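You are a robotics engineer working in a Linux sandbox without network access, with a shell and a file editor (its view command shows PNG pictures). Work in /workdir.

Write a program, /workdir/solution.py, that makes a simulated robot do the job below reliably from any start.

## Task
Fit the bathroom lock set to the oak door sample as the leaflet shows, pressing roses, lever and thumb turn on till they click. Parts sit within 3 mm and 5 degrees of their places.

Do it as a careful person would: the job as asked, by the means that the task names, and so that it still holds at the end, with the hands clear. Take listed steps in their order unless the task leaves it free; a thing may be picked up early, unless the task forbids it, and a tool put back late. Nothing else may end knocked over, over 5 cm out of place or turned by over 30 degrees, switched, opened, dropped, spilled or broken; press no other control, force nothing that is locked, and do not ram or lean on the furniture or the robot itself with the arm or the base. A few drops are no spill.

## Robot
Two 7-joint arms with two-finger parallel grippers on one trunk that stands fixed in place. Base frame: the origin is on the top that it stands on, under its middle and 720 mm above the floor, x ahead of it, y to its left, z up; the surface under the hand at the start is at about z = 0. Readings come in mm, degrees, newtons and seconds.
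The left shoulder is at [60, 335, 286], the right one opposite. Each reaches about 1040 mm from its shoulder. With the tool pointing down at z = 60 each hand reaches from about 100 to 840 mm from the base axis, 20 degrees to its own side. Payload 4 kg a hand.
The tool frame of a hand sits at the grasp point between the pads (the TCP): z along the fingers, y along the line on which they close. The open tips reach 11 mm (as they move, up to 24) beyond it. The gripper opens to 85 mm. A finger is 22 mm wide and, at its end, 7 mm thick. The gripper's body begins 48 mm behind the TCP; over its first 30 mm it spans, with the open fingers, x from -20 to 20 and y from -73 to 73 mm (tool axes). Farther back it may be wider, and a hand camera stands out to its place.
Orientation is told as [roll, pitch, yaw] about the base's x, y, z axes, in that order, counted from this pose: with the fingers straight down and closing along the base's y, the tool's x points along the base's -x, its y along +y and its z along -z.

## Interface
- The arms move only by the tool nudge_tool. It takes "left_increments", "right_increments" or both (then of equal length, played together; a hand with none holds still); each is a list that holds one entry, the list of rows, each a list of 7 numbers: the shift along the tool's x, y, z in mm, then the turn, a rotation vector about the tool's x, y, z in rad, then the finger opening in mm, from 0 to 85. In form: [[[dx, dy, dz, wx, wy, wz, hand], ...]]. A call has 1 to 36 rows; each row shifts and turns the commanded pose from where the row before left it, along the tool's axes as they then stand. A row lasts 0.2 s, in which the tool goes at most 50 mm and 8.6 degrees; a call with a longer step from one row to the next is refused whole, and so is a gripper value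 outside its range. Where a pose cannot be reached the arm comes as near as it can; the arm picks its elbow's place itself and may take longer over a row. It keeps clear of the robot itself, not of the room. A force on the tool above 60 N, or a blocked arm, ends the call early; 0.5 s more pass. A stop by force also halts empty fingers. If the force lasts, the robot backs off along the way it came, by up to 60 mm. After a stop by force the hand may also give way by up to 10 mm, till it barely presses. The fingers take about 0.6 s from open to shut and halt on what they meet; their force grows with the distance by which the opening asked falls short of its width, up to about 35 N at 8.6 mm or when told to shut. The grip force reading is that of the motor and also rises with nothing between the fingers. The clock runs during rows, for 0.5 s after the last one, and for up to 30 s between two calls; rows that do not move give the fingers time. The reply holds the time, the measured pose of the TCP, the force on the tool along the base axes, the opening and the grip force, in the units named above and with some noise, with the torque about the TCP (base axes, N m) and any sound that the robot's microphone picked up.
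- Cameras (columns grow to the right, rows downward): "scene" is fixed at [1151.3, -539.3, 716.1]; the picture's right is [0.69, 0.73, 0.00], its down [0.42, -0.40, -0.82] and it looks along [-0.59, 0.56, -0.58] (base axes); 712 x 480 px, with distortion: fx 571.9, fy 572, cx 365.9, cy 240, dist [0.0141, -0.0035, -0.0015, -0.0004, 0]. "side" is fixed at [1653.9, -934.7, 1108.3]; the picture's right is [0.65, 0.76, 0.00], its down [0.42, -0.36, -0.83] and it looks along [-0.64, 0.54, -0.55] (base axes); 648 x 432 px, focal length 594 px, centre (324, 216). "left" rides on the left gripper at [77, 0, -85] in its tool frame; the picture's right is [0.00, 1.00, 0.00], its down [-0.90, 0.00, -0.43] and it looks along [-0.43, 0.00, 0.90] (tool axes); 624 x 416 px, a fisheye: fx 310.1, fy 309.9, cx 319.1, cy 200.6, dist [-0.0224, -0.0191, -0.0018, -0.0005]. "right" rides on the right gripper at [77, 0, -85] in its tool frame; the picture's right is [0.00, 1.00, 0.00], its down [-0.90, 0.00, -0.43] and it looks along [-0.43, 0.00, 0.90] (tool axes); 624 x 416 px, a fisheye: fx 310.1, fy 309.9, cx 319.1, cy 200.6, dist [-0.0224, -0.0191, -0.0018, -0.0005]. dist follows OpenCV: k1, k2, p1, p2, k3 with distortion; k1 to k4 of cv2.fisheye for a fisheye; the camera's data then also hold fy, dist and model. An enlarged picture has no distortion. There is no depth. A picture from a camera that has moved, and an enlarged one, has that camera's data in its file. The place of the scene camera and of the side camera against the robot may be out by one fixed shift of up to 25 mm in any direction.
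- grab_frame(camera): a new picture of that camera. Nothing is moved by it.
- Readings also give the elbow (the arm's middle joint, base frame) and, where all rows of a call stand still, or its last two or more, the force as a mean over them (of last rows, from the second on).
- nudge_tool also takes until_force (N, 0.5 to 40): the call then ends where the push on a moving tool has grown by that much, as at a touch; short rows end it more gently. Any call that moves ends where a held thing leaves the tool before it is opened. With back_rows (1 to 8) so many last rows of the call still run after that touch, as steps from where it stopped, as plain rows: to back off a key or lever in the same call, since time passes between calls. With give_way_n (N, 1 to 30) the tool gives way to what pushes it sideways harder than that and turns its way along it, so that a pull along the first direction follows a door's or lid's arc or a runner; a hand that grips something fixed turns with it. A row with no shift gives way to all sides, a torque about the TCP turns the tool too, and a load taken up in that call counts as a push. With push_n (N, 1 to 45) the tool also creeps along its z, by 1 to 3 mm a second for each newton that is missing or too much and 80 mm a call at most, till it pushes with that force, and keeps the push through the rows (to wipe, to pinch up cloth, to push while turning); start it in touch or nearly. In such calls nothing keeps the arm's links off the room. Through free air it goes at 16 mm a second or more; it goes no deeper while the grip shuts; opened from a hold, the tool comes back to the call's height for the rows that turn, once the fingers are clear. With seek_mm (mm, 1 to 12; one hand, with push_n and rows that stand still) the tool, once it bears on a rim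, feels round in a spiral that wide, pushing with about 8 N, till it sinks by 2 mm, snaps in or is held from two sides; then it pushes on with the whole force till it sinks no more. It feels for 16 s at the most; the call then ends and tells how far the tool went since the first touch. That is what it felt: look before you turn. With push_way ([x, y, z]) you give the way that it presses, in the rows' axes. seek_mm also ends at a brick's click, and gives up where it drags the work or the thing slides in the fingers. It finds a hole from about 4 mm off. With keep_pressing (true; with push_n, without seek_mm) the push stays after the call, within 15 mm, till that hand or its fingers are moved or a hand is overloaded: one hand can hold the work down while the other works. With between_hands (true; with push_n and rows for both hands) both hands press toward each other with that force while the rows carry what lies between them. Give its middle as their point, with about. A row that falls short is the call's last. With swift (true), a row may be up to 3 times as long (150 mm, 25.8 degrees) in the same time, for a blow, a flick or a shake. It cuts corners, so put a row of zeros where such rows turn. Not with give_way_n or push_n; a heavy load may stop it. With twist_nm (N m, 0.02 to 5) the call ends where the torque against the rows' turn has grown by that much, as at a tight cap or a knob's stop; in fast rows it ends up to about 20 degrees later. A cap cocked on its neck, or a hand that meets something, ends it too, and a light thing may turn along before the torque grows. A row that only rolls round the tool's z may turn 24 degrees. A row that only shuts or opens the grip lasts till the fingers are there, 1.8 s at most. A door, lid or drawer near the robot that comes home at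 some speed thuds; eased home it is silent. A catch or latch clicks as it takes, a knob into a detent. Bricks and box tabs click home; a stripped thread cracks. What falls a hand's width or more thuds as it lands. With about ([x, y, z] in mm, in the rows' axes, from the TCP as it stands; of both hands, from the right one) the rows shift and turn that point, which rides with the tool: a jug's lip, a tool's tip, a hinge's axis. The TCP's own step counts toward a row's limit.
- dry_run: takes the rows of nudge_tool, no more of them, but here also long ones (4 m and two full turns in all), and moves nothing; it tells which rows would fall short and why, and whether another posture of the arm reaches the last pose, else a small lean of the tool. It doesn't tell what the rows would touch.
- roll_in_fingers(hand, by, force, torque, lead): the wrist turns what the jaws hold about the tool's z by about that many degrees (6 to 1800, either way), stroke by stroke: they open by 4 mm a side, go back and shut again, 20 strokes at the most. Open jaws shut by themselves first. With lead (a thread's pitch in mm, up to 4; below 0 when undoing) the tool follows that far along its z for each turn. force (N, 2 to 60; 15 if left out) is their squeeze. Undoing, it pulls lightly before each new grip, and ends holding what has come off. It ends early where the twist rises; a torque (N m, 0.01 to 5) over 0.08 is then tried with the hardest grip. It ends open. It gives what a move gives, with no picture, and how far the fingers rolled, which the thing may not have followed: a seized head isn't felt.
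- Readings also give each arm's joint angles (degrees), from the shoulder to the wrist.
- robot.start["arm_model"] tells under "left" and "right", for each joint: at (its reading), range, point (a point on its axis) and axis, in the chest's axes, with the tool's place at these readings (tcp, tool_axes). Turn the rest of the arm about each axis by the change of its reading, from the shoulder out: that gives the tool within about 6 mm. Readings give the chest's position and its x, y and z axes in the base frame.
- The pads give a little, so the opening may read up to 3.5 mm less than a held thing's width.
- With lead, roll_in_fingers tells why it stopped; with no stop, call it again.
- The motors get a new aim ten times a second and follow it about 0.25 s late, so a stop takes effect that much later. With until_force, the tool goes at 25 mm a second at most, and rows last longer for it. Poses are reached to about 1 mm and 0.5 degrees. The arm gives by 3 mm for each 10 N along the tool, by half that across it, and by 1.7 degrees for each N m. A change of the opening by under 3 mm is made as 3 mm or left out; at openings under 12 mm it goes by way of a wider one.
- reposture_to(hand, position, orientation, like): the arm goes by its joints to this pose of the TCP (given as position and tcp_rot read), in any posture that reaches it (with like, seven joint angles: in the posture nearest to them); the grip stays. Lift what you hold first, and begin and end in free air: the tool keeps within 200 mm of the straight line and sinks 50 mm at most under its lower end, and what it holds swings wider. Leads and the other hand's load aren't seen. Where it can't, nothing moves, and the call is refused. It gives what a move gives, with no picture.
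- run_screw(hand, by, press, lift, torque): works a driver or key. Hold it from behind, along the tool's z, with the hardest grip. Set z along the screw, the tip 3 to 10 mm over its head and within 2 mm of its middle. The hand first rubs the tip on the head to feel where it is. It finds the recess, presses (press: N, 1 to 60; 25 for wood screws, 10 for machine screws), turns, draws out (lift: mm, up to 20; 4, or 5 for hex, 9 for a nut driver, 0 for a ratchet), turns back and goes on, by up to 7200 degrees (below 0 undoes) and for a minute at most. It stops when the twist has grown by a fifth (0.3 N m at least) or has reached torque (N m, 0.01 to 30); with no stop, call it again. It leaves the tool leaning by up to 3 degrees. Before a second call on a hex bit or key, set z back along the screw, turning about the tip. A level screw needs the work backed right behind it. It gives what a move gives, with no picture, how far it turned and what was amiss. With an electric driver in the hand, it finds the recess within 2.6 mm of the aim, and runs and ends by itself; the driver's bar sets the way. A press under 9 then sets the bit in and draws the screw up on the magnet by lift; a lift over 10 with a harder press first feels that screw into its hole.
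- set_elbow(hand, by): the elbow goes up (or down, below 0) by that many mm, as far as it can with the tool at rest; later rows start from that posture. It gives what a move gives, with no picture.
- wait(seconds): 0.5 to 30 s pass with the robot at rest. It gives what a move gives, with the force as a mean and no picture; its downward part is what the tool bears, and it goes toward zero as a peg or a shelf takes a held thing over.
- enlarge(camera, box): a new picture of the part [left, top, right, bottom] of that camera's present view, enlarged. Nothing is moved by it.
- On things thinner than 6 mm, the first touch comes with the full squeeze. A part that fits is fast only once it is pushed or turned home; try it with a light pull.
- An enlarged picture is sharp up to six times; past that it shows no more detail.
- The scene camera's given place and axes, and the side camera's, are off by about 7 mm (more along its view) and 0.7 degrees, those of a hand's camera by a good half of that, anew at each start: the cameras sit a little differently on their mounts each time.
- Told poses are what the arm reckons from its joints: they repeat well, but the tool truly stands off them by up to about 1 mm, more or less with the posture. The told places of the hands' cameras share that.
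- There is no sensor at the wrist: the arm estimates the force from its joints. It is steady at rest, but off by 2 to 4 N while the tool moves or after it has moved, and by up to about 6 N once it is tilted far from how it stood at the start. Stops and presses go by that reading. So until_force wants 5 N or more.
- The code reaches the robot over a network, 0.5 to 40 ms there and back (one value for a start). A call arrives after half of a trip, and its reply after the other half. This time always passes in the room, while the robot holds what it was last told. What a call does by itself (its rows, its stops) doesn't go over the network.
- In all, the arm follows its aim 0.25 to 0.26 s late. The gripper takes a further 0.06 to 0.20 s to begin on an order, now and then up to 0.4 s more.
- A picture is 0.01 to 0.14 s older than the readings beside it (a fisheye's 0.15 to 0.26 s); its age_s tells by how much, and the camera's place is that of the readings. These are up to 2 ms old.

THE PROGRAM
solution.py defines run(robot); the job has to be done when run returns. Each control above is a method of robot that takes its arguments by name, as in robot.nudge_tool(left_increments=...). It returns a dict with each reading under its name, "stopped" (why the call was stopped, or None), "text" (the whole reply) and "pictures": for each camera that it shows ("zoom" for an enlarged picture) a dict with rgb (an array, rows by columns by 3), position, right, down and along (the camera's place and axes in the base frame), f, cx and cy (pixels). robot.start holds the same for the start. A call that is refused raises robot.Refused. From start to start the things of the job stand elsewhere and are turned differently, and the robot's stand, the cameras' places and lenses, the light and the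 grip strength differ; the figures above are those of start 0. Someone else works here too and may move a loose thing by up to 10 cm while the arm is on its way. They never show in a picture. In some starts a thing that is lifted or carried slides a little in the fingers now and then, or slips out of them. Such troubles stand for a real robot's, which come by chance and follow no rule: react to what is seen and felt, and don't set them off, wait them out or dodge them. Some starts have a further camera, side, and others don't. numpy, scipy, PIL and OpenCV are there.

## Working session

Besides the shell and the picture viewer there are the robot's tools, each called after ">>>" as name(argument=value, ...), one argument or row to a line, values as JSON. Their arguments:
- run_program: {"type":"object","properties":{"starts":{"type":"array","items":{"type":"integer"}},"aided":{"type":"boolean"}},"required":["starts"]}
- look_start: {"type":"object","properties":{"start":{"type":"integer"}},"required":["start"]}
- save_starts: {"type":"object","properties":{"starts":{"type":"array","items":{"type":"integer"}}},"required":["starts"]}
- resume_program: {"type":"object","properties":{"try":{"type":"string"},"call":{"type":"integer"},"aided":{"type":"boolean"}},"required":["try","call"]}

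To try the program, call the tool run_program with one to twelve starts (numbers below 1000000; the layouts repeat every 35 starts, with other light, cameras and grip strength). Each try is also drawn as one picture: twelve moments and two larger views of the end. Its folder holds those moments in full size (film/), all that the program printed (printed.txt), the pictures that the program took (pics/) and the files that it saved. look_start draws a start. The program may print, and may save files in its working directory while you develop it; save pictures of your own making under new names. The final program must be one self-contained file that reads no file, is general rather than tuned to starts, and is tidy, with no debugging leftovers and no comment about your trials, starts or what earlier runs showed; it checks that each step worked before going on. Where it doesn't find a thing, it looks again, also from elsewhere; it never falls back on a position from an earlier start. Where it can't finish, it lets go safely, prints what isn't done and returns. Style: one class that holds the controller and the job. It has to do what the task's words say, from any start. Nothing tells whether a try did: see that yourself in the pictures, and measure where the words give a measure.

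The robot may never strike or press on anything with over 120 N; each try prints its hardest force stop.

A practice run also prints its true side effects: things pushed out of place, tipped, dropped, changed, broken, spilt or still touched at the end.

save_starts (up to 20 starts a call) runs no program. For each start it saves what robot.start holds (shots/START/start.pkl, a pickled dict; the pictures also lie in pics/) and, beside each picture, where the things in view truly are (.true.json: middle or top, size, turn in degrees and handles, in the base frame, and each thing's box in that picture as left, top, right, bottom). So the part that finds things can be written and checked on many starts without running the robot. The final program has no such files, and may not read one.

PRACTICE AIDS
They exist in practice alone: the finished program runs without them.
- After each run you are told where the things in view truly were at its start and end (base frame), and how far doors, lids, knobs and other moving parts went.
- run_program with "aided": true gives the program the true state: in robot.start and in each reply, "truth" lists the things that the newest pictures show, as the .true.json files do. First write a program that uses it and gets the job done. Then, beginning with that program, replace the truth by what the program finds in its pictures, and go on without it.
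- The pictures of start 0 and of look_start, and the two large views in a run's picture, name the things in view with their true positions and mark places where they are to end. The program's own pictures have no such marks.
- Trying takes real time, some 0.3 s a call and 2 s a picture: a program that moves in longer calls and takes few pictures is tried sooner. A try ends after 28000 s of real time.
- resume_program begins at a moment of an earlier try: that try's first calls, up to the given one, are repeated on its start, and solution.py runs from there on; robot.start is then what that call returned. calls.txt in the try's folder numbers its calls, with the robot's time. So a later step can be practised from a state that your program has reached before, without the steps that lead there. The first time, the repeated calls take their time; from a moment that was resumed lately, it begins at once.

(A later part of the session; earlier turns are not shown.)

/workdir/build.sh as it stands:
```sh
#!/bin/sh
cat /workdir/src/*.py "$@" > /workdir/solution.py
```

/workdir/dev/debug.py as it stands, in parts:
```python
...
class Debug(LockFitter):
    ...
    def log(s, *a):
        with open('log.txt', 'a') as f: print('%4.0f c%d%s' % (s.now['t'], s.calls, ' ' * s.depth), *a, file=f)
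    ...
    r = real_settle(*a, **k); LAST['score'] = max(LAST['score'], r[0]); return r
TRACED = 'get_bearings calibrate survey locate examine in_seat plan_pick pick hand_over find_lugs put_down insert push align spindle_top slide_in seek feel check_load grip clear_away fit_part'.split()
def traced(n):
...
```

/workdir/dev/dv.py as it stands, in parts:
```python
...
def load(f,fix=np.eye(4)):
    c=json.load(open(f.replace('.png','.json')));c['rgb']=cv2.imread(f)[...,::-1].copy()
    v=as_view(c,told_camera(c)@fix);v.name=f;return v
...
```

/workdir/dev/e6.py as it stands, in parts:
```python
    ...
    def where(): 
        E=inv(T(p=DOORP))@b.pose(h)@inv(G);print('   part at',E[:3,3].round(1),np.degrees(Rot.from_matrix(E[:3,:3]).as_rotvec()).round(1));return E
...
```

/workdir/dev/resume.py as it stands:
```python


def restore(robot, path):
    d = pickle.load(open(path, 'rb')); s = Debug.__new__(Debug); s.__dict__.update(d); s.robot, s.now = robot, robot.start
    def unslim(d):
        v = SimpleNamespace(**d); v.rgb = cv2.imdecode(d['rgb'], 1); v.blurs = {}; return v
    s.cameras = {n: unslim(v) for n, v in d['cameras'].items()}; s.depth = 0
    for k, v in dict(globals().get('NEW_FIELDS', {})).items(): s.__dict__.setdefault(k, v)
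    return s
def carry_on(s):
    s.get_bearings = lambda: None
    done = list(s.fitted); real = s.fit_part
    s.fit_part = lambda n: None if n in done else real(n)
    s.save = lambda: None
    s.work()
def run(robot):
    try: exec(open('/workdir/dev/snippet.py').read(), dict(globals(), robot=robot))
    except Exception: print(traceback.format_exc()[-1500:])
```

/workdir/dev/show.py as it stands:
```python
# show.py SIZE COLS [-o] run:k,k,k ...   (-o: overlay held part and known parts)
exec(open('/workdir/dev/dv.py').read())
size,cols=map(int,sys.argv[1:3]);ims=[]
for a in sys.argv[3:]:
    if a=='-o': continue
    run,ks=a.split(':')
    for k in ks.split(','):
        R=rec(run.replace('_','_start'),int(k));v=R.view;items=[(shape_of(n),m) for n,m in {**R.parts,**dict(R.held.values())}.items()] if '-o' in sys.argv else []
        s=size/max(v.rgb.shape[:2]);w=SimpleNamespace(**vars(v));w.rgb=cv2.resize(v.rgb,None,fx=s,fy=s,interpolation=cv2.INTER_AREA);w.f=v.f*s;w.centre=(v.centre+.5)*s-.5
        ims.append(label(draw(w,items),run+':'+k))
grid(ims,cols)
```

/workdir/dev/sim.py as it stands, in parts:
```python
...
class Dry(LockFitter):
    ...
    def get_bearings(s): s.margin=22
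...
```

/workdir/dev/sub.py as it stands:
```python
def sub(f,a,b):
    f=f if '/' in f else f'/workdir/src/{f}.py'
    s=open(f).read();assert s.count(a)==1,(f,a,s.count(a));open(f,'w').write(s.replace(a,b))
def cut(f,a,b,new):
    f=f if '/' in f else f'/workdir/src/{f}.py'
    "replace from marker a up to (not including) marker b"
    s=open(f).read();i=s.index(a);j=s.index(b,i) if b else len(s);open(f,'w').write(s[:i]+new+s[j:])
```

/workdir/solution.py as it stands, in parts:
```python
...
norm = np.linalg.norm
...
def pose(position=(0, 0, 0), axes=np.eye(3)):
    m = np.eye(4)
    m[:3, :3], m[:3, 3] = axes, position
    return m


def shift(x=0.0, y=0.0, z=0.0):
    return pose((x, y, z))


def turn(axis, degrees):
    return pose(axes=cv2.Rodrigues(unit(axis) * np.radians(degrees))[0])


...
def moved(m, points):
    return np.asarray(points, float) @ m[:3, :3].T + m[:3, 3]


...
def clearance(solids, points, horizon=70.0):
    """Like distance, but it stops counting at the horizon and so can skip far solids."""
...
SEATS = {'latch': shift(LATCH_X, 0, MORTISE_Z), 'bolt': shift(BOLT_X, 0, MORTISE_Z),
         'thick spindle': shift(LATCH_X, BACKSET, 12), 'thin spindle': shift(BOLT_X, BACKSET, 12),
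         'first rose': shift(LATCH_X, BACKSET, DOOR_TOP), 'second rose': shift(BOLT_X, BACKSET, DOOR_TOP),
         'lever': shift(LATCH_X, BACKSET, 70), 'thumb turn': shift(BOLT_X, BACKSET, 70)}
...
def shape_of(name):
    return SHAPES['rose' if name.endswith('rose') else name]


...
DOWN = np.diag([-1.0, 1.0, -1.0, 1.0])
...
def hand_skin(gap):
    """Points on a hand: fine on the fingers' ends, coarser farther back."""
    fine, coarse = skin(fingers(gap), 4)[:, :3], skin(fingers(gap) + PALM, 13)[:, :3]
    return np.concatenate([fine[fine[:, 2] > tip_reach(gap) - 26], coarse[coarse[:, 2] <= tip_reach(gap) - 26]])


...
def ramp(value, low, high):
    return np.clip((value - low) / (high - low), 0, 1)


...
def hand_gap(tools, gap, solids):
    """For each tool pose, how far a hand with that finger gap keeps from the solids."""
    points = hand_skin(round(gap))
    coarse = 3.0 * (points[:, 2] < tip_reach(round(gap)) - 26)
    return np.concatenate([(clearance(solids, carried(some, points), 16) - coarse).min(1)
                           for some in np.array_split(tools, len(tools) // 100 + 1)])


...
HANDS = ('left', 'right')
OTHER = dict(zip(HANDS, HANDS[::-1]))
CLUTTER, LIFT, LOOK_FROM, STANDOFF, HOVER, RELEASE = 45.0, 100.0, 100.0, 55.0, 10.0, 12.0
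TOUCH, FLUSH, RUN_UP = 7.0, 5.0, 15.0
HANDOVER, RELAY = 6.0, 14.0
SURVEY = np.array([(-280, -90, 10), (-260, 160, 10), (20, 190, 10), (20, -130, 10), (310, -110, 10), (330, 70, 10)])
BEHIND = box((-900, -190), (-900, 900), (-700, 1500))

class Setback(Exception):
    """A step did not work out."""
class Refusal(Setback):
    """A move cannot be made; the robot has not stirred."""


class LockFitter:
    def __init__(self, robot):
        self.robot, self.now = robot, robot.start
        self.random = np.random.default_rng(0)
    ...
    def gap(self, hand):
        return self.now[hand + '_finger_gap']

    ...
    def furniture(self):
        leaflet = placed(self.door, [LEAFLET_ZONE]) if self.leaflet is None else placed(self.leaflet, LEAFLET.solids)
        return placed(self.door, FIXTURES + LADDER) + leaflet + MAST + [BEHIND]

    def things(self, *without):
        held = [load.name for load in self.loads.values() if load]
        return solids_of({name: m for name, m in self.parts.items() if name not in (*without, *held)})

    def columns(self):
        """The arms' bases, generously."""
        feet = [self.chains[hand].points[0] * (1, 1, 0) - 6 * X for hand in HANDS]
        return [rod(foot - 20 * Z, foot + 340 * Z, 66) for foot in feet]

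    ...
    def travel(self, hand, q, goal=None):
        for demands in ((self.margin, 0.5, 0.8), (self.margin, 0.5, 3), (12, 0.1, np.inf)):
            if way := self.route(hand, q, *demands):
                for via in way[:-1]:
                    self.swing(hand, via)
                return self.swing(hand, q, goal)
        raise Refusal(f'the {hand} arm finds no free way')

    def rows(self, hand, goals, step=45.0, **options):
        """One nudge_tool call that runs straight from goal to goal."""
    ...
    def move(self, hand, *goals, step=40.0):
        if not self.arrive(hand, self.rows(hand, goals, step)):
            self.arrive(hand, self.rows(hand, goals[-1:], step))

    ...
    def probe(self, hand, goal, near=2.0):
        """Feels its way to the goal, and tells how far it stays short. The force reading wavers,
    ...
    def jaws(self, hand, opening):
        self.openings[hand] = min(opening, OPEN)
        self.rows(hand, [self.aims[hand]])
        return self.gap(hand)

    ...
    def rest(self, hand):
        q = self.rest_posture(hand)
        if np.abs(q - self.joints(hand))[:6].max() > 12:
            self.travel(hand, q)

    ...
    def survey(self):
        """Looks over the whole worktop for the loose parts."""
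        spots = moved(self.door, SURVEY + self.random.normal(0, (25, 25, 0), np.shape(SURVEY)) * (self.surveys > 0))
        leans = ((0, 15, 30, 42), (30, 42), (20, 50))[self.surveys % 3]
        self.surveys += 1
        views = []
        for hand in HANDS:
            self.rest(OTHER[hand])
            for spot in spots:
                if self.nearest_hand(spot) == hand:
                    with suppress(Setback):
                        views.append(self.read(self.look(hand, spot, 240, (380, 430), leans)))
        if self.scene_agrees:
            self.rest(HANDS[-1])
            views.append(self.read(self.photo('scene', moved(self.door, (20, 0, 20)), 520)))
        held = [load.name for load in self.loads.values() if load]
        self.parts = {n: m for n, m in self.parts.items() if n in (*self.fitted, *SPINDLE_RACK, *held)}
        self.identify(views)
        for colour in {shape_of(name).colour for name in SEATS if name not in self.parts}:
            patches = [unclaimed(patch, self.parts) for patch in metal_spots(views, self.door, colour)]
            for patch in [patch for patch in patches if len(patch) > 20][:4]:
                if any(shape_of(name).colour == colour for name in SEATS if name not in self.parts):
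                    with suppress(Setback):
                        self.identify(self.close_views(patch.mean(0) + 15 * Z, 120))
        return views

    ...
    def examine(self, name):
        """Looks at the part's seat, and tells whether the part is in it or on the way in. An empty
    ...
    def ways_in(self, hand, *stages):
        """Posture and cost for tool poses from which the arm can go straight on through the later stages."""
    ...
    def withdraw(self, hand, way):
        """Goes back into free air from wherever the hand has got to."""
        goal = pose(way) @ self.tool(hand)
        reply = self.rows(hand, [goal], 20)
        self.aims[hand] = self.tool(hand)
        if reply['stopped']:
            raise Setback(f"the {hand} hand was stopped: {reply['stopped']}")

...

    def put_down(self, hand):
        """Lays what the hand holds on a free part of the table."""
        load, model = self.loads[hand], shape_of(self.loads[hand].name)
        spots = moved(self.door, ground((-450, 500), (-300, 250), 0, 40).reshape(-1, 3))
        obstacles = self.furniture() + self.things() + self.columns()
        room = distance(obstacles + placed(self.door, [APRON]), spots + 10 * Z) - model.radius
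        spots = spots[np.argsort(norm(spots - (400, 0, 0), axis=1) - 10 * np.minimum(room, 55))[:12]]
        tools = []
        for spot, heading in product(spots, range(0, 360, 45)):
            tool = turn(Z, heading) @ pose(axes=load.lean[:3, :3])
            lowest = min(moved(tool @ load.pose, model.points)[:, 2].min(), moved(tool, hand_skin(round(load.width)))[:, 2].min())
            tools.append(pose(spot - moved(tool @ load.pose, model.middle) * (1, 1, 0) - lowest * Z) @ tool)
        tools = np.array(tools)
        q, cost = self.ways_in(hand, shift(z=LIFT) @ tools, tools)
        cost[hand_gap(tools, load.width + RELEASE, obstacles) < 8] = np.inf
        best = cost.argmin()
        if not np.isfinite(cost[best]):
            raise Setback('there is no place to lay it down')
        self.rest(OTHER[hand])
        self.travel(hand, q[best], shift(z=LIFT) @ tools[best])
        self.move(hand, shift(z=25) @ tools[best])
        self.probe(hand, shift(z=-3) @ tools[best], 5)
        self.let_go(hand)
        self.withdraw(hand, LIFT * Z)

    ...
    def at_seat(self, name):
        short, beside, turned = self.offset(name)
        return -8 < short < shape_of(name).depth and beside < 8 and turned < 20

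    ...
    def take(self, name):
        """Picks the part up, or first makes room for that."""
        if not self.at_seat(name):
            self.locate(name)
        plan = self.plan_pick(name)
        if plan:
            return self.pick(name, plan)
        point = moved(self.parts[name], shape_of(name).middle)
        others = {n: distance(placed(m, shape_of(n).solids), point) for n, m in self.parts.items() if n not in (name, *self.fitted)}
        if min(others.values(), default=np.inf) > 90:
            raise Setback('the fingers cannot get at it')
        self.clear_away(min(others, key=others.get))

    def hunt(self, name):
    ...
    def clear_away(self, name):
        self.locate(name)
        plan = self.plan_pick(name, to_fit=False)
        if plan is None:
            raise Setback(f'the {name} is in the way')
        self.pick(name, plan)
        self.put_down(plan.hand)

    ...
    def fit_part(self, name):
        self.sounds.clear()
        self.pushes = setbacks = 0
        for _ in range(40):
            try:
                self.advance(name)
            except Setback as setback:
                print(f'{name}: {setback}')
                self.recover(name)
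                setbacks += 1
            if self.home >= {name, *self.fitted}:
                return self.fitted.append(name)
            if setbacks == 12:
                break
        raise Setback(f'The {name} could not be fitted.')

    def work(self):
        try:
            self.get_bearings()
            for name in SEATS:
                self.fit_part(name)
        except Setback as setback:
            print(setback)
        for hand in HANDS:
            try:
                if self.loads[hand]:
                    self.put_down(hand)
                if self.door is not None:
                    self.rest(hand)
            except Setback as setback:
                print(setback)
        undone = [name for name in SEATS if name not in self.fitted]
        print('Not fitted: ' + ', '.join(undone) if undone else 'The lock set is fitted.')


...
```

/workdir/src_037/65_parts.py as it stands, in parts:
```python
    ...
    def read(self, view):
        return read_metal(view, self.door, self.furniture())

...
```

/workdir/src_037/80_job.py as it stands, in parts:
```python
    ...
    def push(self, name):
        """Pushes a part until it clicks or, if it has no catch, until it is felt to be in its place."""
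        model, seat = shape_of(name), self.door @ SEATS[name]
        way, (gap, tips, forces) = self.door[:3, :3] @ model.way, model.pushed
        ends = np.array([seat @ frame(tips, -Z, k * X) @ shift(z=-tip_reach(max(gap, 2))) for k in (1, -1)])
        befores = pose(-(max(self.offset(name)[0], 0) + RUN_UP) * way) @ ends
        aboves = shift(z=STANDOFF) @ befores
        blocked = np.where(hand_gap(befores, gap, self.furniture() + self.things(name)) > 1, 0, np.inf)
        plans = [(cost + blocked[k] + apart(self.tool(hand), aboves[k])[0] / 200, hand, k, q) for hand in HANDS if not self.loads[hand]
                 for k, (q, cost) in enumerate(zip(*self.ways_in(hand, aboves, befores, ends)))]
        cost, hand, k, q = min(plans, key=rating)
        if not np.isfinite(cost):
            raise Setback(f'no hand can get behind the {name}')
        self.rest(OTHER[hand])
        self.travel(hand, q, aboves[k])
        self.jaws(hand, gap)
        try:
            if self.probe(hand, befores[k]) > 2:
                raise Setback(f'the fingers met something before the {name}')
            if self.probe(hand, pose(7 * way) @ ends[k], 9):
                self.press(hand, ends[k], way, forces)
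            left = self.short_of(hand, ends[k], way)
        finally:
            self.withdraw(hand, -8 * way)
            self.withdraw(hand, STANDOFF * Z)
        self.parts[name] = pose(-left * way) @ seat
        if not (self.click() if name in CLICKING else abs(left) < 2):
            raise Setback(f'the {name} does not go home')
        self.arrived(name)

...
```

```bash
cd /workdir; python3 - <<'E'
exec(open('/workdir/dev/sub.py').read())
sub('80_job',"else abs(left) < 2):","else -4 < left < 2):")
E
echo == 46; grep -v 'REFUSED' runs/037_start46/log.txt | cut -c1-150 | sed -n '/fit_part thin/,/fit_part first/p;/fit_part lever/,/hand_over/p' | grep -v check_load; echo == 58;  grep -v 'REFUSED\|feel\|check_load\|slide_in' runs/037_start58/log.txt | cut -c1-150 | sed -n '/fit_part second/,/fit_part lever/p'
```

```text
== 46
 485 c257 fit_part thin spindle v41-47 
 498 c264  locate first rose v48-49 sc0.96  
 498 c264  plan_pick first rose  right cost 0.4 lean 0 w52 open 70 fits True
 512 c271   grip right first rose  gap 51.3
 514 c272     > LOST nudge_tool None the first rose has slipped out of the fingers
 514 c272  !! pick first rose the first rose has slipped out of the fingers
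 527 c279  locate first rose v51-52 sc0.93  
 527 c279  plan_pick first rose  right cost 0.2 lean 0 w52 open 70 fits True
 540 c286   grip right first rose  gap 50.4
 542 c287  pick first rose v53-53 m0.68
 555 c296  find_lugs right v54-55 
 591 c314   align right first rose v56-59 
 591 c314   spindle_top thick spindle  [-0.5 -0.2 79.8]
 592 c316   slide_in right  -0.53
 595 c318    feel right  7N short [-0.4  0.  -6. ] F [-1.1  0.3  1. ]
 596 c319    feel right  7N short [-0.5  0.  -5.9] F [-2.1  0.2  0.9]
 602 c320       > nudge_tool  | row 3 (right hand): it sank and bears again, or is held from two sides
 602 c320    seek right   went [-1.1 -0.7  0.4] F [-0.7  0.3  1.2]
 603 c321    feel right  7N short [ 0.1 -0.1 -6.3] F [-0.4  1.6 -0.6]
 604 c322    feel right  7N short [-0.  -0.2 -6.3] F [-1.2  1.  -1. ]
 604 c322   slide_in right  4.81
 606 c324  !! insert right it stops 5 mm short
 625 c335  find_lugs right v60-61 
 659 c350   align right first rose v62-65 
 659 c350   spindle_top thick spindle  [ 0.5 -0.3 80. ]
 661 c352   slide_in right  -1.15
 664 c354   slide_in right  1.16
 666 c355   feel right  14N short [ -0.4  -0.2 -14.3] F [-0.3  0.2  1.2]
 669 c356      > nudge_tool snap | 13 (right hand): the force on the tool changed by as much as was asked
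 669 c356   feel right  26N short [ -0.3   0.3 -18.9] F [0.  0.8 1.2]
 671 c358  insert right v62-65 
 671 c358 fit_part first rose v48-65 
 922 c474 fit_part lever v79-87 
 935 c481  locate thumb turn v88-89 sc0.79  
 935 c481  plan_pick thumb turn  right cost 7.5 lean 45 w23 open 41 fits False
 959 c491   !! grip right thumb turn the fingers did not get it
 961 c492  !! pick thumb turn the fingers did not get it
 980 c500  locate thumb turn v91-92 sc0.82  
 980 c500  plan_pick thumb turn  left cost 6.6 lean 39 w23 open 41 fits False
 992 c507   grip left thumb turn  gap 23.1
 994 c508  pick thumb turn v93-93 m0.50
1023 c519   grip right thumb turn  gap 9.3
1026 c521  hand_over left v94-95 
== 58
 833 c403 fit_part second rose v54-78 
 847 c411  locate lever v79-80 sc0.57  
 847 c411  plan_pick lever  right cost 7.5 lean 46 w21 open 39 fits False
 873 c420   grip right lever  gap 20.7
 875 c421  pick lever v81-81 m0.24
 884 c424     > LOST reposture_to thud the lever has slipped out of the fingers
 884 c424  !! hand_over right the lever has slipped out of the fingers
 950 c459  survey  v82-92 lever[ 524. -166.   15.] thumb t[ 16. -29.  11.] ERR ? ?
 966 c466  locate lever v93-94 sc0.77  
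 966 c466  plan_pick lever  None
 985 c473  locate lever v95-96 sc0.74  
 985 c473  plan_pick lever  right cost 10.4 lean 55 w21 open 39 fits False
1002 c480   grip right lever  gap 20.7
1004 c481  pick lever v97-97 m0.44
1016 c487  put_down right  
1028 c494  locate lever v98-99 sc0.73  
1028 c494  plan_pick lever  left cost 1.3 lean 5 w19 open 37 fits False
1046 c502   grip left lever  gap 18.7
1048 c503  pick lever v100-100 m0.34
1072 c515   grip right lever  gap 18.7
1074 c517  hand_over left v101-102 
1111 c532   align right lever v103-106 
1111 c532   spindle_top thick spindle  [ 0.3 -0.2 79.9]
1117 c537      > nudge_tool snap |  7 (right hand): the force on the tool changed by as much as was asked
1119 c539  insert right v103-106 
1119 c539 fit_part lever v79-106 
```

```bash
cd /workdir; export OMP_NUM_THREADS=1 OPENBLAS_NUM_THREADS=1; python3 - <<'E'
exec(open('/workdir/dev/sub.py').read())
sub('50_robot','''    """A move cannot be made; the robot has not stirred."""

''','''    """A move cannot be made; the robot has not stirred."""


TROUBLES = (Setback, ValueError)  # the latter is what a fit or a search with nothing to go on raises

''')
sub('80_job','''            except Setback as setback:
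                print(f'{name}: {setback}')''','''            except TROUBLES as setback:
                print(f'{name}: {setback}')''')
sub('80_job','''            with suppress(Setback):
                if load := self.loads[hand]:''','''            with suppress(*TROUBLES):
                if load := self.loads[hand]:''')
sub('80_job','''            with suppress(Setback):
                self.examine(name)''','''            with suppress(*TROUBLES):
                self.examine(name)''')
cut('80_job','    def work(self):','        undone =','''    def prepare(self):
        for _ in range(3):
            try:
                return self.get_bearings()
            except TROUBLES as setback:
                print(f'looking round: {setback}')
        raise Setback('The workplace could not be made out.')

    def clear_hands(self):
        """Lays down whatever is still held, and takes both hands away from the work."""
        for hand in HANDS * 2:
            try:
                if self.loads[hand]:
                    self.put_down(hand)
                if self.door is not None:
                    self.rest(hand)
            except TROUBLES as setback:
                print(f'finishing: {setback}')

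    def work(self):
        try:
            self.prepare()
            for name in SEATS:
                self.fit_part(name)
        except Setback as setback:
            print(setback)
        self.clear_hands()
''')
E
python3 -c "import numpy as np; print(issubclass(np.linalg.LinAlgError,ValueError))"
cat >> dev/debug.py <<'E'
_real_advance = LockFitter.advance
def _advance(s, name):
    try: return _real_advance(s, name)
    except ValueError: s.log('VALUEERROR', traceback.format_exc()); raise
Debug.advance = _advance
E
./build.sh dev/debug.py; python3 -m py_compile solution.py && timeout 550 python3 dev/sim.py 0 | tail -4 | cut -c1-200
```

```text
True
The lock set is fitted.
0 T=575 cpu=28 | latch: l c1.1/0.0 lean3 0s <0.6> w0.9 push[16,0s] | bolt: l c0.5/0.0 lean4 0s <0.9> w0.9 push[16,0s] | thick s: r c0.5/0.0 lean1 0s <1.8> w0.8 push[16,1s] push[9,0s] | thin sp: r c0.5
```

>>> run_program(
  starts=[36,38,40,44,47,48,49,50,51,52,54,55],
  aided=false,
)

```text
start 36: the program ran to its end; ended at 889 s after 452 calls; force stops 0; side effects: none; picture: runs/038_start36/film.png
truly, at the start (base frame, mm): tubular latch middle [417.0, -88.0, 11.0], turned 147.0 degrees; thick spindle middle [155.0, 115.0, 46.0], turned 0.0 degrees; tubular bolt middle [225.0, -121.0, 10.0], turned -108.0 degrees; thin spindle middle [155.0, 50.0, 42.0], turned 0.0 degrees; door rose middle [540.0, -60.0, 9.0], turned 18.0 degrees; door rose middle [675.0, 120.0, 14.0], turned 0.0 degrees; lever handle middle [803.0, -2.0, 23.0], turned -89.0 degrees; thumb turn middle [683.0, -42.0, 10.0], turned -45.0 degrees; lock set leaflet middle [793.0, 280.0, 133.0], turned -4.0 degrees
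truly, at the end (base frame, mm): tubular latch middle [435.0, 81.0, 44.0], turned 0.0 degrees; thick spindle middle [435.0, 107.0, 52.0], turned 0.0 degrees; tubular bolt middle [520.0, 86.0, 44.0], turned 0.0 degrees; thin spindle middle [520.0, 107.0, 48.0], turned 90.0 degrees; door rose middle [435.0, 107.0, 66.0], turned 0.0 degrees; door rose middle [520.0, 107.0, 66.0], turned 0.0 degrees; lever handle middle [435.0, 159.0, 95.0], turned 0.0 degrees; thumb turn middle [520.0, 107.0, 87.0], turned -180.0 degrees; step ladder middle [480.0, 650.0, 175.0], turned 90.0 degrees
The lock set is fitted.

start 38: the program ran to its end; ended at 1228 s after 620 calls; force stops 0; side effects: none; picture: runs/038_start38/film.png
truly, at the start (base frame, mm): tubular latch middle [118.0, -37.0, 11.0], turned 87.0 degrees; thick spindle middle [105.0, 115.0, 46.0], turned 0.0 degrees; tubular bolt middle [235.0, 152.0, 13.0], turned 0.0 degrees; thin spindle middle [105.0, 50.0, 42.0], turned 0.0 degrees; door rose middle [442.0, 211.0, 9.0], turned 151.0 degrees; door rose middle [463.0, -100.0, 9.0], turned 89.0 degrees; lever handle middle [826.0, 125.0, 18.0], turned -76.0 degrees; thumb turn middle [639.0, 105.0, 24.0], turned 116.0 degrees; step ladder middle [430.0, 650.0, 175.0], turned 90.0 degrees; lock set leaflet middle [780.0, 307.0, 133.0], turned 0.0 degrees
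truly, at the end (base frame, mm): tubular latch middle [385.0, 81.0, 44.0], turned 0.0 degrees; thick spindle middle [385.0, 107.0, 52.0], turned -90.0 degrees; tubular bolt middle [470.0, 85.0, 44.0], turned 0.0 degrees; thin spindle middle [470.0, 107.0, 48.0], turned -90.0 degrees; door rose middle [470.0, 107.0, 66.0], turned -1.0 degrees; door rose middle [385.0, 107.0, 66.0], turned 0.0 degrees; lever handle middle [385.0, 159.0, 95.0], turned 0.0 degrees; thumb turn middle [470.0, 107.0, 87.0], turned -180.0 degrees; step ladder middle [430.0, 650.0, 175.0], turned 90.0 degrees
first rose: the first rose has slipped out of the fingers
first rose: it has shifted in the fingers
first rose: the first rose has slipped out of the fingers
first rose: the hands find no place to meet
second rose: the second rose has slipped out of the fingers
The lock set is fitted.

start 40: the program ran to its end; ended at 1093 s after 511 calls; force stops 0; side effects: none; picture: runs/038_start40/film.png
truly, at the start (base frame, mm): tubular latch middle [404.0, 269.0, 11.0], turned 110.0 degrees; thick spindle middle [315.0, 445.0, 46.0], turned -90.0 degrees; tubular bolt middle [372.0, 391.0, 13.0], turned -107.0 degrees; thin spindle middle [250.0, 445.0, 42.0], turned -90.0 degrees; door rose middle [267.0, -272.0, 9.0], turned 56.0 degrees; door rose middle [102.0, 72.0, 9.0], turned 45.0 degrees; lever handle middle [233.0, 155.0, 12.0], turned 5.0 degrees; thumb turn middle [405.0, 2.0, 10.0], turned 35.0 degrees; lock set leaflet middle [503.0, -256.0, 133.0], turned -88.0 degrees
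truly, at the end (base frame, mm): tubular latch middle [281.0, 165.0, 44.0], turned -90.0 degrees; thick spindle middle [307.0, 165.0, 52.0], turned -90.0 degrees; tubular bolt middle [285.0, 80.0, 44.0], turned -90.0 degrees; thin spindle middle [307.0, 80.0, 48.0], turned 180.0 degrees; door rose middle [307.0, 165.0, 66.0], turned -91.0 degrees; door rose middle [307.0, 80.0, 66.0], turned -89.0 degrees; lever handle middle [359.0, 165.0, 95.0], turned -90.0 degrees; thumb turn middle [307.0, 80.0, 87.0], turned -91.0 degrees; lock set leaflet middle [503.0, -256.0, 133.0], turned -88.0 degrees
latch: it is no longer where it was
latch: it stops 14 mm short
The lock set is fitted.

start 44: the program ran to its end; ended at 902 s after 447 calls; force stops 0; side effects: none; picture: runs/038_start44/film.png
truly, at the start (base frame, mm): tubular latch middle [108.0, -54.0, 11.0], turned 31.0 degrees; thick spindle middle [155.0, 115.0, 46.0], turned 0.0 degrees; tubular bolt middle [505.0, -23.0, 10.0], turned -171.0 degrees; thin spindle middle [155.0, 50.0, 42.0], turned 0.0 degrees; door rose middle [602.0, -148.0, 9.0], turned 157.0 degrees; door rose middle [587.0, -51.0, 9.0], turned -122.0 degrees; lever handle middle [798.0, 120.0, 17.0], turned 88.0 degrees; thumb turn middle [678.0, 101.0, 24.0], turned 139.0 degrees; step ladder middle [480.0, 650.0, 175.0], turned 90.0 degrees
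truly, at the end (base frame, mm): tubular latch middle [435.0, 81.0, 44.0], turned 0.0 degrees; thick spindle middle [434.0, 107.0, 52.0], turned -90.0 degrees; tubular bolt middle [520.0, 86.0, 44.0], turned 0.0 degrees; thin spindle middle [520.0, 107.0, 48.0], turned 90.0 degrees; door rose middle [435.0, 107.0, 66.0], turned -180.0 degrees; door rose middle [520.0, 107.0, 66.0], turned 179.0 degrees; lever handle middle [435.0, 159.0, 95.0], turned 0.0 degrees; thumb turn middle [520.0, 107.0, 87.0], turned -180.0 degrees; step ladder middle [480.0, 650.0, 175.0], turned 90.0 degrees
The lock set is fitted.

start 47: the program ran to its end; ended at 1123 s after 531 calls; force stops 0; side effects: none; picture: runs/038_start47/film.png
truly, at the start (base frame, mm): tubular latch middle [326.0, -121.0, 11.0], turned 23.0 degrees; thick spindle middle [155.0, 115.0, 46.0], turned 0.0 degrees; tubular bolt middle [487.0, -42.0, 10.0], turned -155.0 degrees; thin spindle middle [155.0, 50.0, 42.0], turned 0.0 degrees; door rose middle [789.0, -28.0, 9.0], turned 120.0 degrees; door rose middle [579.0, -21.0, 9.0], turned 108.0 degrees; lever handle middle [688.0, 116.0, 24.0], turned -160.0 degrees; thumb turn middle [417.0, -5.0, 10.0], turned 30.0 degrees
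truly, at the end (base frame, mm): tubular latch middle [435.0, 81.0, 44.0], turned 0.0 degrees; thick spindle middle [435.0, 107.0, 52.0], turned -90.0 degrees; tubular bolt middle [520.0, 85.0, 44.0], turned 0.0 degrees; thin spindle middle [520.0, 107.0, 48.0], turned 90.0 degrees; door rose middle [435.0, 107.0, 66.0], turned -180.0 degrees; door rose middle [520.0, 107.0, 66.0], turned 0.0 degrees; lever handle middle [435.0, 159.0, 95.0], turned 0.0 degrees; thumb turn middle [479.0, 30.0, 10.0], turned 28.0 degrees; step ladder middle [480.0, 650.0, 175.0], turned 90.0 degrees
thumb turn: the thumb turn has slipped out of the fingers
thumb turn: it is no longer where it was
thumb turn: the fingers cannot get at it
thumb turn: the fingers cannot get at it
thumb turn: the fingers cannot get at it
thumb turn: the fingers cannot get at it
thumb turn: the fingers cannot get at it
thumb turn: the fingers cannot get at it
thumb turn: the fingers cannot get at it
thumb turn: the fingers cannot get at it
thumb turn: the fingers cannot get at it
thumb turn: the fingers cannot get at it
The thumb turn could not be fitted.
Not fitted: thumb turn

start 48: the program ran to its end; ended at 874 s after 446 calls; force stops 0; side effects: none; picture: runs/038_start48/film.png
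truly, at the start (base frame, mm): tubular latch middle [267.0, -180.0, 11.0], turned -69.0 degrees; thick spindle middle [155.0, 115.0, 46.0], turned 0.0 degrees; tubular bolt middle [277.0, 265.0, 10.0], turned -4.0 degrees; thin spindle middle [155.0, 50.0, 42.0], turned 0.0 degrees; door rose middle [532.0, -57.0, 9.0], turned -18.0 degrees; door rose middle [618.0, -59.0, 9.0], turned 100.0 degrees; lever handle middle [795.0, 120.0, 17.0], turned 89.0 degrees; thumb turn middle [645.0, 75.0, 24.0], turned -90.0 degrees; step ladder middle [480.0, 650.0, 175.0], turned 90.0 degrees
truly, at the end (base frame, mm): tubular latch middle [435.0, 81.0, 44.0], turned 0.0 degrees; thick spindle middle [435.0, 107.0, 52.0], turned -90.0 degrees; tubular bolt middle [520.0, 85.0, 44.0], turned 0.0 degrees; thin spindle middle [520.0, 107.0, 48.0], turned 90.0 degrees; door rose middle [435.0, 107.0, 66.0], turned 0.0 degrees; door rose middle [520.0, 107.0, 66.0], turned -1.0 degrees; lever handle middle [435.0, 159.0, 95.0], turned 0.0 degrees; thumb turn middle [520.0, 107.0, 87.0], turned -179.0 degrees; step ladder middle [480.0, 650.0, 175.0], turned 90.0 degrees
The lock set is fitted.

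start 49: the program ran to its end; ended at 934 s after 472 calls; force stops 0; side effects: none; picture: runs/038_start49/film.png
truly, at the start (base frame, mm): tubular latch middle [385.0, -119.0, 11.0], turned -85.0 degrees; thick spindle middle [155.0, 115.0, 46.0], turned 0.0 degrees; tubular bolt middle [65.0, 139.0, 10.0], turned -28.0 degrees; thin spindle middle [155.0, 50.0, 42.0], turned 0.0 degrees; door rose middle [507.0, -26.0, 9.0], turned 46.0 degrees; door rose middle [474.0, 207.0, 9.0], turned 12.0 degrees; lever handle middle [754.0, 130.0, 24.0], turned 100.0 degrees; thumb turn middle [727.0, -36.0, 10.0], turned -132.0 degrees; step ladder middle [480.0, 650.0, 175.0], turned 90.0 degrees; lock set leaflet middle [748.0, 305.0, 133.0], turned -1.0 degrees
truly, at the end (base frame, mm): tubular latch middle [435.0, 81.0, 44.0], turned 0.0 degrees; thick spindle middle [435.0, 107.0, 52.0], turned -90.0 degrees; tubular bolt middle [520.0, 85.0, 44.0], turned 0.0 degrees; thin spindle middle [520.0, 107.0, 48.0], turned 90.0 degrees; door rose middle [435.0, 107.0, 66.0], turned 0.0 degrees; door rose middle [520.0, 107.0, 66.0], turned 0.0 degrees; lever handle middle [435.0, 159.0, 95.0], turned 0.0 degrees; thumb turn middle [520.0, 107.0, 87.0], turned 180.0 degrees; step ladder middle [480.0, 650.0, 175.0], turned 90.0 degrees
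The lock set is fitted.

start 50: the program ran to its end; ended at 1049 s after 539 calls; force stops 0; side effects: none; picture: runs/038_start50/film.png
truly, at the start (base frame, mm): tubular latch middle [347.0, -164.0, 11.0], turned 119.0 degrees; thick spindle middle [155.0, 115.0, 46.0], turned 0.0 degrees; tubular bolt middle [326.0, 193.0, 10.0], turned 2.0 degrees; thin spindle middle [155.0, 50.0, 42.0], turned 0.0 degrees; door rose middle [719.0, -34.0, 9.0], turned -106.0 degrees; door rose middle [398.0, -25.0, 9.0], turned -141.0 degrees; lever handle middle [813.0, 19.0, 17.0], turned 11.0 degrees; thumb turn middle [550.0, -27.0, 10.0], turned -95.0 degrees
truly, at the end (base frame, mm): tubular latch middle [435.0, 81.0, 44.0], turned 0.0 degrees; thick spindle middle [435.0, 107.0, 52.0], turned 0.0 degrees; tubular bolt middle [520.0, 86.0, 44.0], turned 0.0 degrees; thin spindle middle [520.0, 107.0, 48.0], turned 90.0 degrees; door rose middle [520.0, 107.0, 66.0], turned 0.0 degrees; door rose middle [435.0, 107.0, 66.0], turned -180.0 degrees; lever handle middle [435.0, 159.0, 95.0], turned 0.0 degrees; thumb turn middle [520.0, 107.0, 87.0], turned -180.0 degrees
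thumb turn: the thumb turn has slipped out of the fingers
thumb turn: it is no longer where it was
thumb turn: it is no longer where it was
The lock set is fitted.

start 51: the program ran to its end; ended at 974 s after 485 calls; force stops 0; side effects: none; picture: runs/038_start51/film.png
truly, at the start (base frame, mm): tubular latch middle [240.0, -110.0, 11.0], turned -110.0 degrees; thick spindle middle [155.0, 115.0, 46.0], turned 0.0 degrees; tubular bolt middle [160.0, 291.0, 10.0], turned -163.0 degrees; thin spindle middle [155.0, 50.0, 42.0], turned 0.0 degrees; door rose middle [511.0, -16.0, 9.0], turned -156.0 degrees; door rose middle [547.0, -135.0, 9.0], turned -50.0 degrees; lever handle middle [829.0, 83.0, 24.0], turned 98.0 degrees; thumb turn middle [710.0, 169.0, 13.0], turned 72.0 degrees; step ladder middle [480.0, 650.0, 175.0], turned 90.0 degrees
truly, at the end (base frame, mm): tubular latch middle [435.0, 81.0, 44.0], turned 0.0 degrees; thick spindle middle [435.0, 107.0, 52.0], turned -90.0 degrees; tubular bolt middle [520.0, 86.0, 44.0], turned 0.0 degrees; thin spindle middle [520.0, 107.0, 48.0], turned 90.0 degrees; door rose middle [520.0, 107.0, 66.0], turned 179.0 degrees; door rose middle [435.0, 107.0, 66.0], turned 0.0 degrees; lever handle middle [435.0, 159.0, 95.0], turned 0.0 degrees; thumb turn middle [520.0, 107.0, 87.0], turned -180.0 degrees; step ladder middle [480.0, 650.0, 175.0], turned 90.0 degrees
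The lock set is fitted.

start 52: the program ran to its end; ended at 1297 s after 631 calls; force stops 0; side effects: none; picture: runs/038_start52/film.png
truly, at the start (base frame, mm): tubular latch middle [367.0, -127.0, 11.0], turned -46.0 degrees; thick spindle middle [205.0, 115.0, 46.0], turned 0.0 degrees; tubular bolt middle [246.0, 218.0, 10.0], turned 119.0 degrees; thin spindle middle [205.0, 50.0, 42.0], turned 0.0 degrees; door rose middle [577.0, -17.0, 9.0], turned -108.0 degrees; door rose middle [807.0, -55.0, 9.0], turned -82.0 degrees; lever handle middle [802.0, 103.0, 24.0], turned 56.0 degrees; thumb turn middle [681.0, -50.0, 10.0], turned 71.0 degrees; step ladder middle [530.0, 650.0, 175.0], turned 90.0 degrees; lock set leaflet middle [837.0, 297.0, 133.0], turned -1.0 degrees
truly, at the end (base frame, mm): tubular latch middle [485.0, 81.0, 44.0], turned 0.0 degrees; thick spindle middle [485.0, 107.0, 52.0], turned -90.0 degrees; tubular bolt middle [570.0, 86.0, 44.0], turned -180.0 degrees; thin spindle middle [570.0, 107.0, 48.0], turned 0.0 degrees; door rose middle [570.0, 107.0, 66.0], turned 0.0 degrees; door rose middle [485.0, 107.0, 66.0], turned 179.0 degrees; lever handle middle [485.0, 159.0, 95.0], turned 0.0 degrees; thumb turn middle [570.0, 107.0, 87.0], turned 180.0 degrees
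bolt: the bolt has slipped out of the fingers
bolt: it is no longer where it was
bolt: the bolt has slipped out of the fingers
bolt: it is no longer where it was
bolt: the bolt has slipped out of the fingers
bolt: the bolt has slipped out of the fingers
thin spindle: the thin spindle has slipped out of the fingers
The lock set is fitted.

start 54: the program ran to its end; ended at 1035 s after 522 calls; force stops 0; side effects: none; picture: runs/038_start54/film.png
truly, at the start (base frame, mm): tubular latch middle [311.0, 182.0, 13.0], turned 42.0 degrees; thick spindle middle [155.0, 115.0, 46.0], turned 0.0 degrees; tubular bolt middle [312.0, -51.0, 10.0], turned 119.0 degrees; thin spindle middle [155.0, 50.0, 42.0], turned 0.0 degrees; door rose middle [461.0, -3.0, 9.0], turned 89.0 degrees; door rose middle [560.0, -59.0, 9.0], turned -145.0 degrees; lever handle middle [645.0, 73.0, 24.0], turned -61.0 degrees; thumb turn middle [814.0, 62.0, 24.0], turned 109.0 degrees; step ladder middle [480.0, 650.0, 175.0], turned 90.0 degrees; lock set leaflet middle [851.0, 289.0, 133.0], turned -3.0 degrees
truly, at the end (base frame, mm): tubular latch middle [435.0, 81.0, 44.0], turned 0.0 degrees; thick spindle middle [435.0, 107.0, 52.0], turned -90.0 degrees; tubular bolt middle [520.0, 86.0, 44.0], turned 0.0 degrees; thin spindle middle [520.0, 108.0, 48.0], turned 90.0 degrees; door rose middle [520.0, 107.0, 66.0], turned -180.0 degrees; door rose middle [435.0, 107.0, 66.0], turned 0.0 degrees; lever handle middle [435.0, 159.0, 95.0], turned 0.0 degrees; thumb turn middle [520.0, 107.0, 87.0], turned -180.0 degrees; step ladder middle [480.0, 650.0, 175.0], turned 90.0 degrees
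lever: the lever has slipped out of the fingers
The lock set is fitted.

start 55: the program ran to its end; ended at 1152 s after 603 calls; force stops 0; side effects: none; picture: runs/038_start55/film.png
truly, at the start (base frame, mm): tubular latch middle [252.0, 99.0, 22.0], turned 122.0 degrees; thick spindle middle [105.0, 115.0, 46.0], turned 0.0 degrees; tubular bolt middle [208.0, 9.0, 13.0], turned 95.0 degrees; thin spindle middle [105.0, 50.0, 42.0], turned 0.0 degrees; door rose middle [307.0, -60.0, 9.0], turned -97.0 degrees; door rose middle [625.0, 120.0, 14.0], turned 0.0 degrees; lever handle middle [445.0, -58.0, 10.0], turned -123.0 degrees; thumb turn middle [845.0, 67.0, 10.0], turned -175.0 degrees
truly, at the end (base frame, mm): tubular latch middle [385.0, 81.0, 44.0], turned 0.0 degrees; thick spindle middle [385.0, 107.0, 52.0], turned 0.0 degrees; tubular bolt middle [470.0, 86.0, 44.0], turned 0.0 degrees; thin spindle middle [470.0, 107.0, 48.0], turned -90.0 degrees; door rose middle [385.0, 107.0, 66.0], turned 0.0 degrees; door rose middle [470.0, 107.0, 66.0], turned 1.0 degrees; lever handle middle [385.0, 159.0, 95.0], turned 0.0 degrees; thumb turn middle [470.0, 107.0, 87.0], turned -180.0 degrees; step ladder middle [430.0, 650.0, 175.0], turned 90.0 degrees
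second rose: it has shifted in the fingers
lever: the fingers did not get it
lever: it is no longer where it was
thumb turn: the thumb turn has slipped out of the fingers
The lock set is fitted.
```

```bash
cd /workdir; export OMP_NUM_THREADS=1 OPENBLAS_NUM_THREADS=1; grep -v 'REFUSED\|feel\|check_load\|slide_in' runs/038_start47/log.txt | cut -c1-170 | sed -n '/fit_part lever/,$p' | head -24; ls runs/038_start47/views | tail -1; grep -l VALUEERROR runs/038*/log.txt; N=$(ls runs/038_start47/views | tail -1 | cut -c1-3 | sed 's/^0//'); python3 dev/show.py 400 3 -o 038_47:$((N-2)),$((N-1)),$N
```

```text
 858 c410 fit_part lever v62-70 
 870 c418  locate thumb turn v71-72 sc0.66  
 870 c418  plan_pick thumb turn  left cost 2.7 lean 28 w36 open 54 fits False
 889 c426   grip left thumb turn  gap 35.8
 891 c427  pick thumb turn v73-73 m0.50
 891 c428     > LOST nudge_tool thud the thumb turn has slipped out of the fingers
 891 c428  !! hand_over left the thumb turn has slipped out of the fingers
 903 c435  !! locate thumb turn it is no longer where it was
 934 c455  survey  v76-81 thumb t[ -1. -20.  11.] ERR ?
 950 c462  locate thumb turn v82-83 sc0.58  
 950 c462  plan_pick thumb turn  None
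 968 c469  locate thumb turn v84-85 sc0.60  
 968 c469  plan_pick thumb turn  None
 986 c476  locate thumb turn v86-87 sc0.59  
 986 c476  plan_pick thumb turn  None
1004 c483  locate thumb turn v88-89 sc0.60  
1004 c483  plan_pick thumb turn  None
1023 c490  locate thumb turn v90-91 sc0.60  
1023 c490  plan_pick thumb turn  None
1041 c497  locate thumb turn v92-93 sc0.58  
1041 c497  plan_pick thumb turn  None
1059 c504  locate thumb turn v94-95 sc0.59  
1059 c504  plan_pick thumb turn  None
1077 c511  locate thumb turn v96-97 sc0.59  
101.pkl
```

View /workdir/v/a.png

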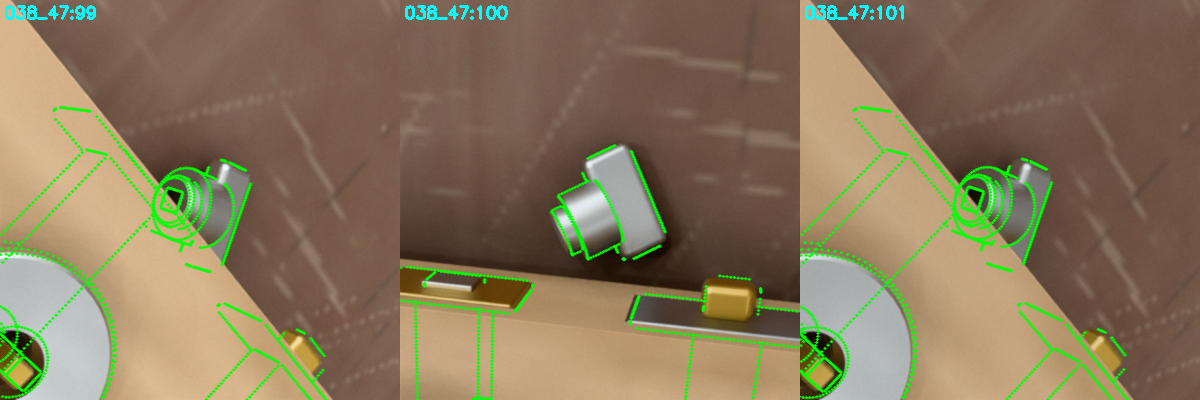

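```bash
cd /workdir; export OMP_NUM_THREADS=1 OPENBLAS_NUM_THREADS=1; python3 - <<'E'
exec(open('/workdir/dev/sub.py').read())
sub('50_robot',"TOUCH, FLUSH, RUN_UP = 7.0, 5.0, 15.0","TOUCH, FLUSH, RUN_UP, DRAG = 7.0, 5.0, 15.0, 50.0")
sub('70_handle','''    def put_down(self, hand):''','''    def way_out(self, points, obstacles):
        """The shift along the table that takes these points farthest into the open without running them into anything."""
        ways = np.array([moved(turn(Z, a), DRAG * X) for a in self.random.uniform(0, 360, 40)])
        rooms = np.array([[clearance(obstacles, points + 2 * Z + share * way).min() for share in (0, 0.15, 0.4, 0.7, 1)] for way in ways])
        ends = ways + np.r_[points[:, :2].mean(0), points[:, 2].max()]
        scrape = np.minimum(rooms[:, 0], 4) - np.minimum(rooms.min(1), 4)
        return ways[(clearance(obstacles, ends) - 20 * scrape - 0.4 * norm(ends - OPEN_TABLE, axis=1)).argmax()]

    def drag(self, name):
        """Draws a part that the fingers cannot get round into the open, with the shut fingertips pressed on its top."""
        obstacles = self.furniture() + self.things(name) + self.columns()
        points = moved(self.parts[name], shape_of(name).points)
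        way = self.way_out(points, obstacles)
        merit = points[:, 2] - 0.5 * norm((points - points.mean(0))[:, :2], axis=1)
        tools = []
        for _ in range(300):
            tool = turn(Z, self.random.uniform(0, 360)) @ turn(Y, self.random.uniform(0, 50)) @ turn(Z, 90 * self.random.integers(4)) @ DOWN
            tips = moved(tool, hand_skin(0))
            top = points[(merit + self.random.normal(0, 1, len(merit))).argmax()]
            tools.append(pose(top - tips[tips[:, 2] < tips[:, 2].min() + 1].mean(0)) @ tool)
        tools = np.array(tools)
        room = np.min([hand_gap(pose(share * way + z * Z) @ tools, 0, obstacles) for share, z in ((0, 30), (0, -2), (0.5, -2), (1, -2))], 0)
        costs = np.where(room > 1, 2 * ramp(room, 6, 1) + 6 * (1 + tools[:, 2, 2]), np.inf)
        plans = [(cost + costs[k], hand, k, q) for hand in HANDS
                 for k, (q, cost) in enumerate(zip(*self.ways_in(hand, shift(z=LIFT) @ tools, tools, pose(way) @ tools)))]
        cost, hand, k, q = min(plans, key=rating)
        if not np.isfinite(cost):
            raise Setback(f'the fingers cannot get at the {name}')
        self.rest(OTHER[hand])
        self.travel(hand, q, shift(z=LIFT) @ tools[k])
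        self.jaws(hand, 0)
        try:
            self.move(hand, shift(z=25) @ tools[k])
            self.probe(hand, shift(z=-5) @ tools[k], 9)
            self.rows(hand, [pose(way) @ self.aims[hand]], 4, push_n=8, push_way=(-tools[k, 2, :3]).tolist())
        finally:
            self.withdraw(hand, LIFT * Z)
        self.parts[name] = pose(0.7 * way) @ self.parts[name]

    def put_down(self, hand):''')
sub('70_handle',"norm(spots - (400, 0, 0), axis=1)","norm(spots - OPEN_TABLE, axis=1)")
sub('50_robot',"BEHIND = ","OPEN_TABLE = (400, 0, 0)\nBEHIND = ")
sub('80_job','''        if min(others.values(), default=np.inf) > 90:
            raise Setback('the fingers cannot get at it')
        self.clear_away(min(others, key=others.get))
''','''        if min(others.values(), default=np.inf) < 70:
            self.clear_away(min(others, key=others.get))
        elif self.at_seat(name):
            raise Setback('the fingers cannot get at it')
        else:
            self.drag(name)
''')
sub('80_job','''            raise Setback(f'the {name} is in the way')
''','''            return self.drag(name)
''')
sub('/workdir/dev/debug.py','clear_away fit_part','clear_away drag fit_part')
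E
ls runs/038_start47/state4*; cat > dev/snippet.py <<'E'
s=restore(robot,'/workdir/runs/038_start47/state427.pkl')
s.loads={h:None for h in HANDS}; s.aims={h:s.tool(h) for h in HANDS}; s.openings={h:float(min(85,s.gap(h))) for h in HANDS}
s.parts['thumb turn']=pickle.load(open('/workdir/runs/038_start47/views/084.pkl','rb'))['parts']['thumb turn']
s.save=lambda:None; s.surveys=2
def show():
    r=robot.grab_frame(camera='left');r2=robot.grab_frame(camera='scene');print({(*t['centre'],t['yaw'],t['tilt']) for t in r['truth']+r2['truth'] if 'thumb' in t['name']})
show()
s.fit_part('thumb turn')
show()
E
./build.sh dev/debug.py dev/resume.py; python3 -m py_compile solution.py
```

```text
runs/038_start47/state410.pkl
runs/038_start47/state427.pkl
```

>>> resume_program(
  try="038_start47",
  call=462,
  aided=true,
)

```text
start 47: the program ran to its end; ended at 1190 s after 86 calls; force stops 0; side effects: none; picture: runs/039_start47/film.png
truly, at the start (base frame, mm): tubular latch middle [326.0, -121.0, 11.0], turned 23.0 degrees; thick spindle middle [155.0, 115.0, 46.0], turned 0.0 degrees; tubular bolt middle [487.0, -42.0, 10.0], turned -155.0 degrees; thin spindle middle [155.0, 50.0, 42.0], turned 0.0 degrees; door rose middle [789.0, -28.0, 9.0], turned 120.0 degrees; door rose middle [579.0, -21.0, 9.0], turned 108.0 degrees; lever handle middle [688.0, 116.0, 24.0], turned -160.0 degrees; thumb turn middle [417.0, -5.0, 10.0], turned 30.0 degrees
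truly, at the end (base frame, mm): tubular latch middle [435.0, 81.0, 44.0], turned 0.0 degrees; thick spindle middle [435.0, 107.0, 52.0], turned -90.0 degrees; tubular bolt middle [520.0, 85.0, 44.0], turned 0.0 degrees; thin spindle middle [520.0, 107.0, 48.0], turned 90.0 degrees; door rose middle [435.0, 107.0, 66.0], turned -180.0 degrees; door rose middle [520.0, 107.0, 66.0], turned 0.0 degrees; lever handle middle [436.0, 159.0, 95.0], turned -1.0 degrees; thumb turn middle [479.0, 36.0, 10.0], turned 33.0 degrees; step ladder middle [480.0, 650.0, 175.0], turned 90.0 degrees
{(479.0, 36.0, 10.0, 33.0, 112)}
thumb turn: the fingers cannot get at the thumb turn
thumb turn: the fingers cannot get at the thumb turn
thumb turn: the fingers cannot get at the thumb turn
thumb turn: the fingers cannot get at the thumb turn
thumb turn: the fingers cannot get at the thumb turn
thumb turn: the fingers cannot get at the thumb turn
thumb turn: the fingers cannot get at the thumb turn
thumb turn: the fingers cannot get at the thumb turn
thumb turn: the fingers cannot get at the thumb turn
thumb turn: the fingers cannot get at the thumb turn
thumb turn: the fingers cannot get at the thumb turn
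thumb turn: the fingers cannot get at the thumb turn
Traceback (most recent call last):
  File "solution.py", line 2418, in run
    try: exec(open('/workdir/dev/snippet.py').read(), dict(globals(), robot=robot))
         ~~~~^^^^^^^^^^^^^^^^^^^^^^^^^^^^^^^^^^^^^^^^^^^^^^^^^^^^^^^^^^^^^^^^^^^^^^
  File "<string>", line 8, in <module>
  File "solution.py", line 2383, in g
    try: r = f(s, *a, **k)
             ~^^^^^^^^^^^^
  File "solution.py", line 2279, in fit_part
    raise Setback(f'The {name} could not be fitted.')
<run_path>.Setback: The thumb turn could not be fitted.
```

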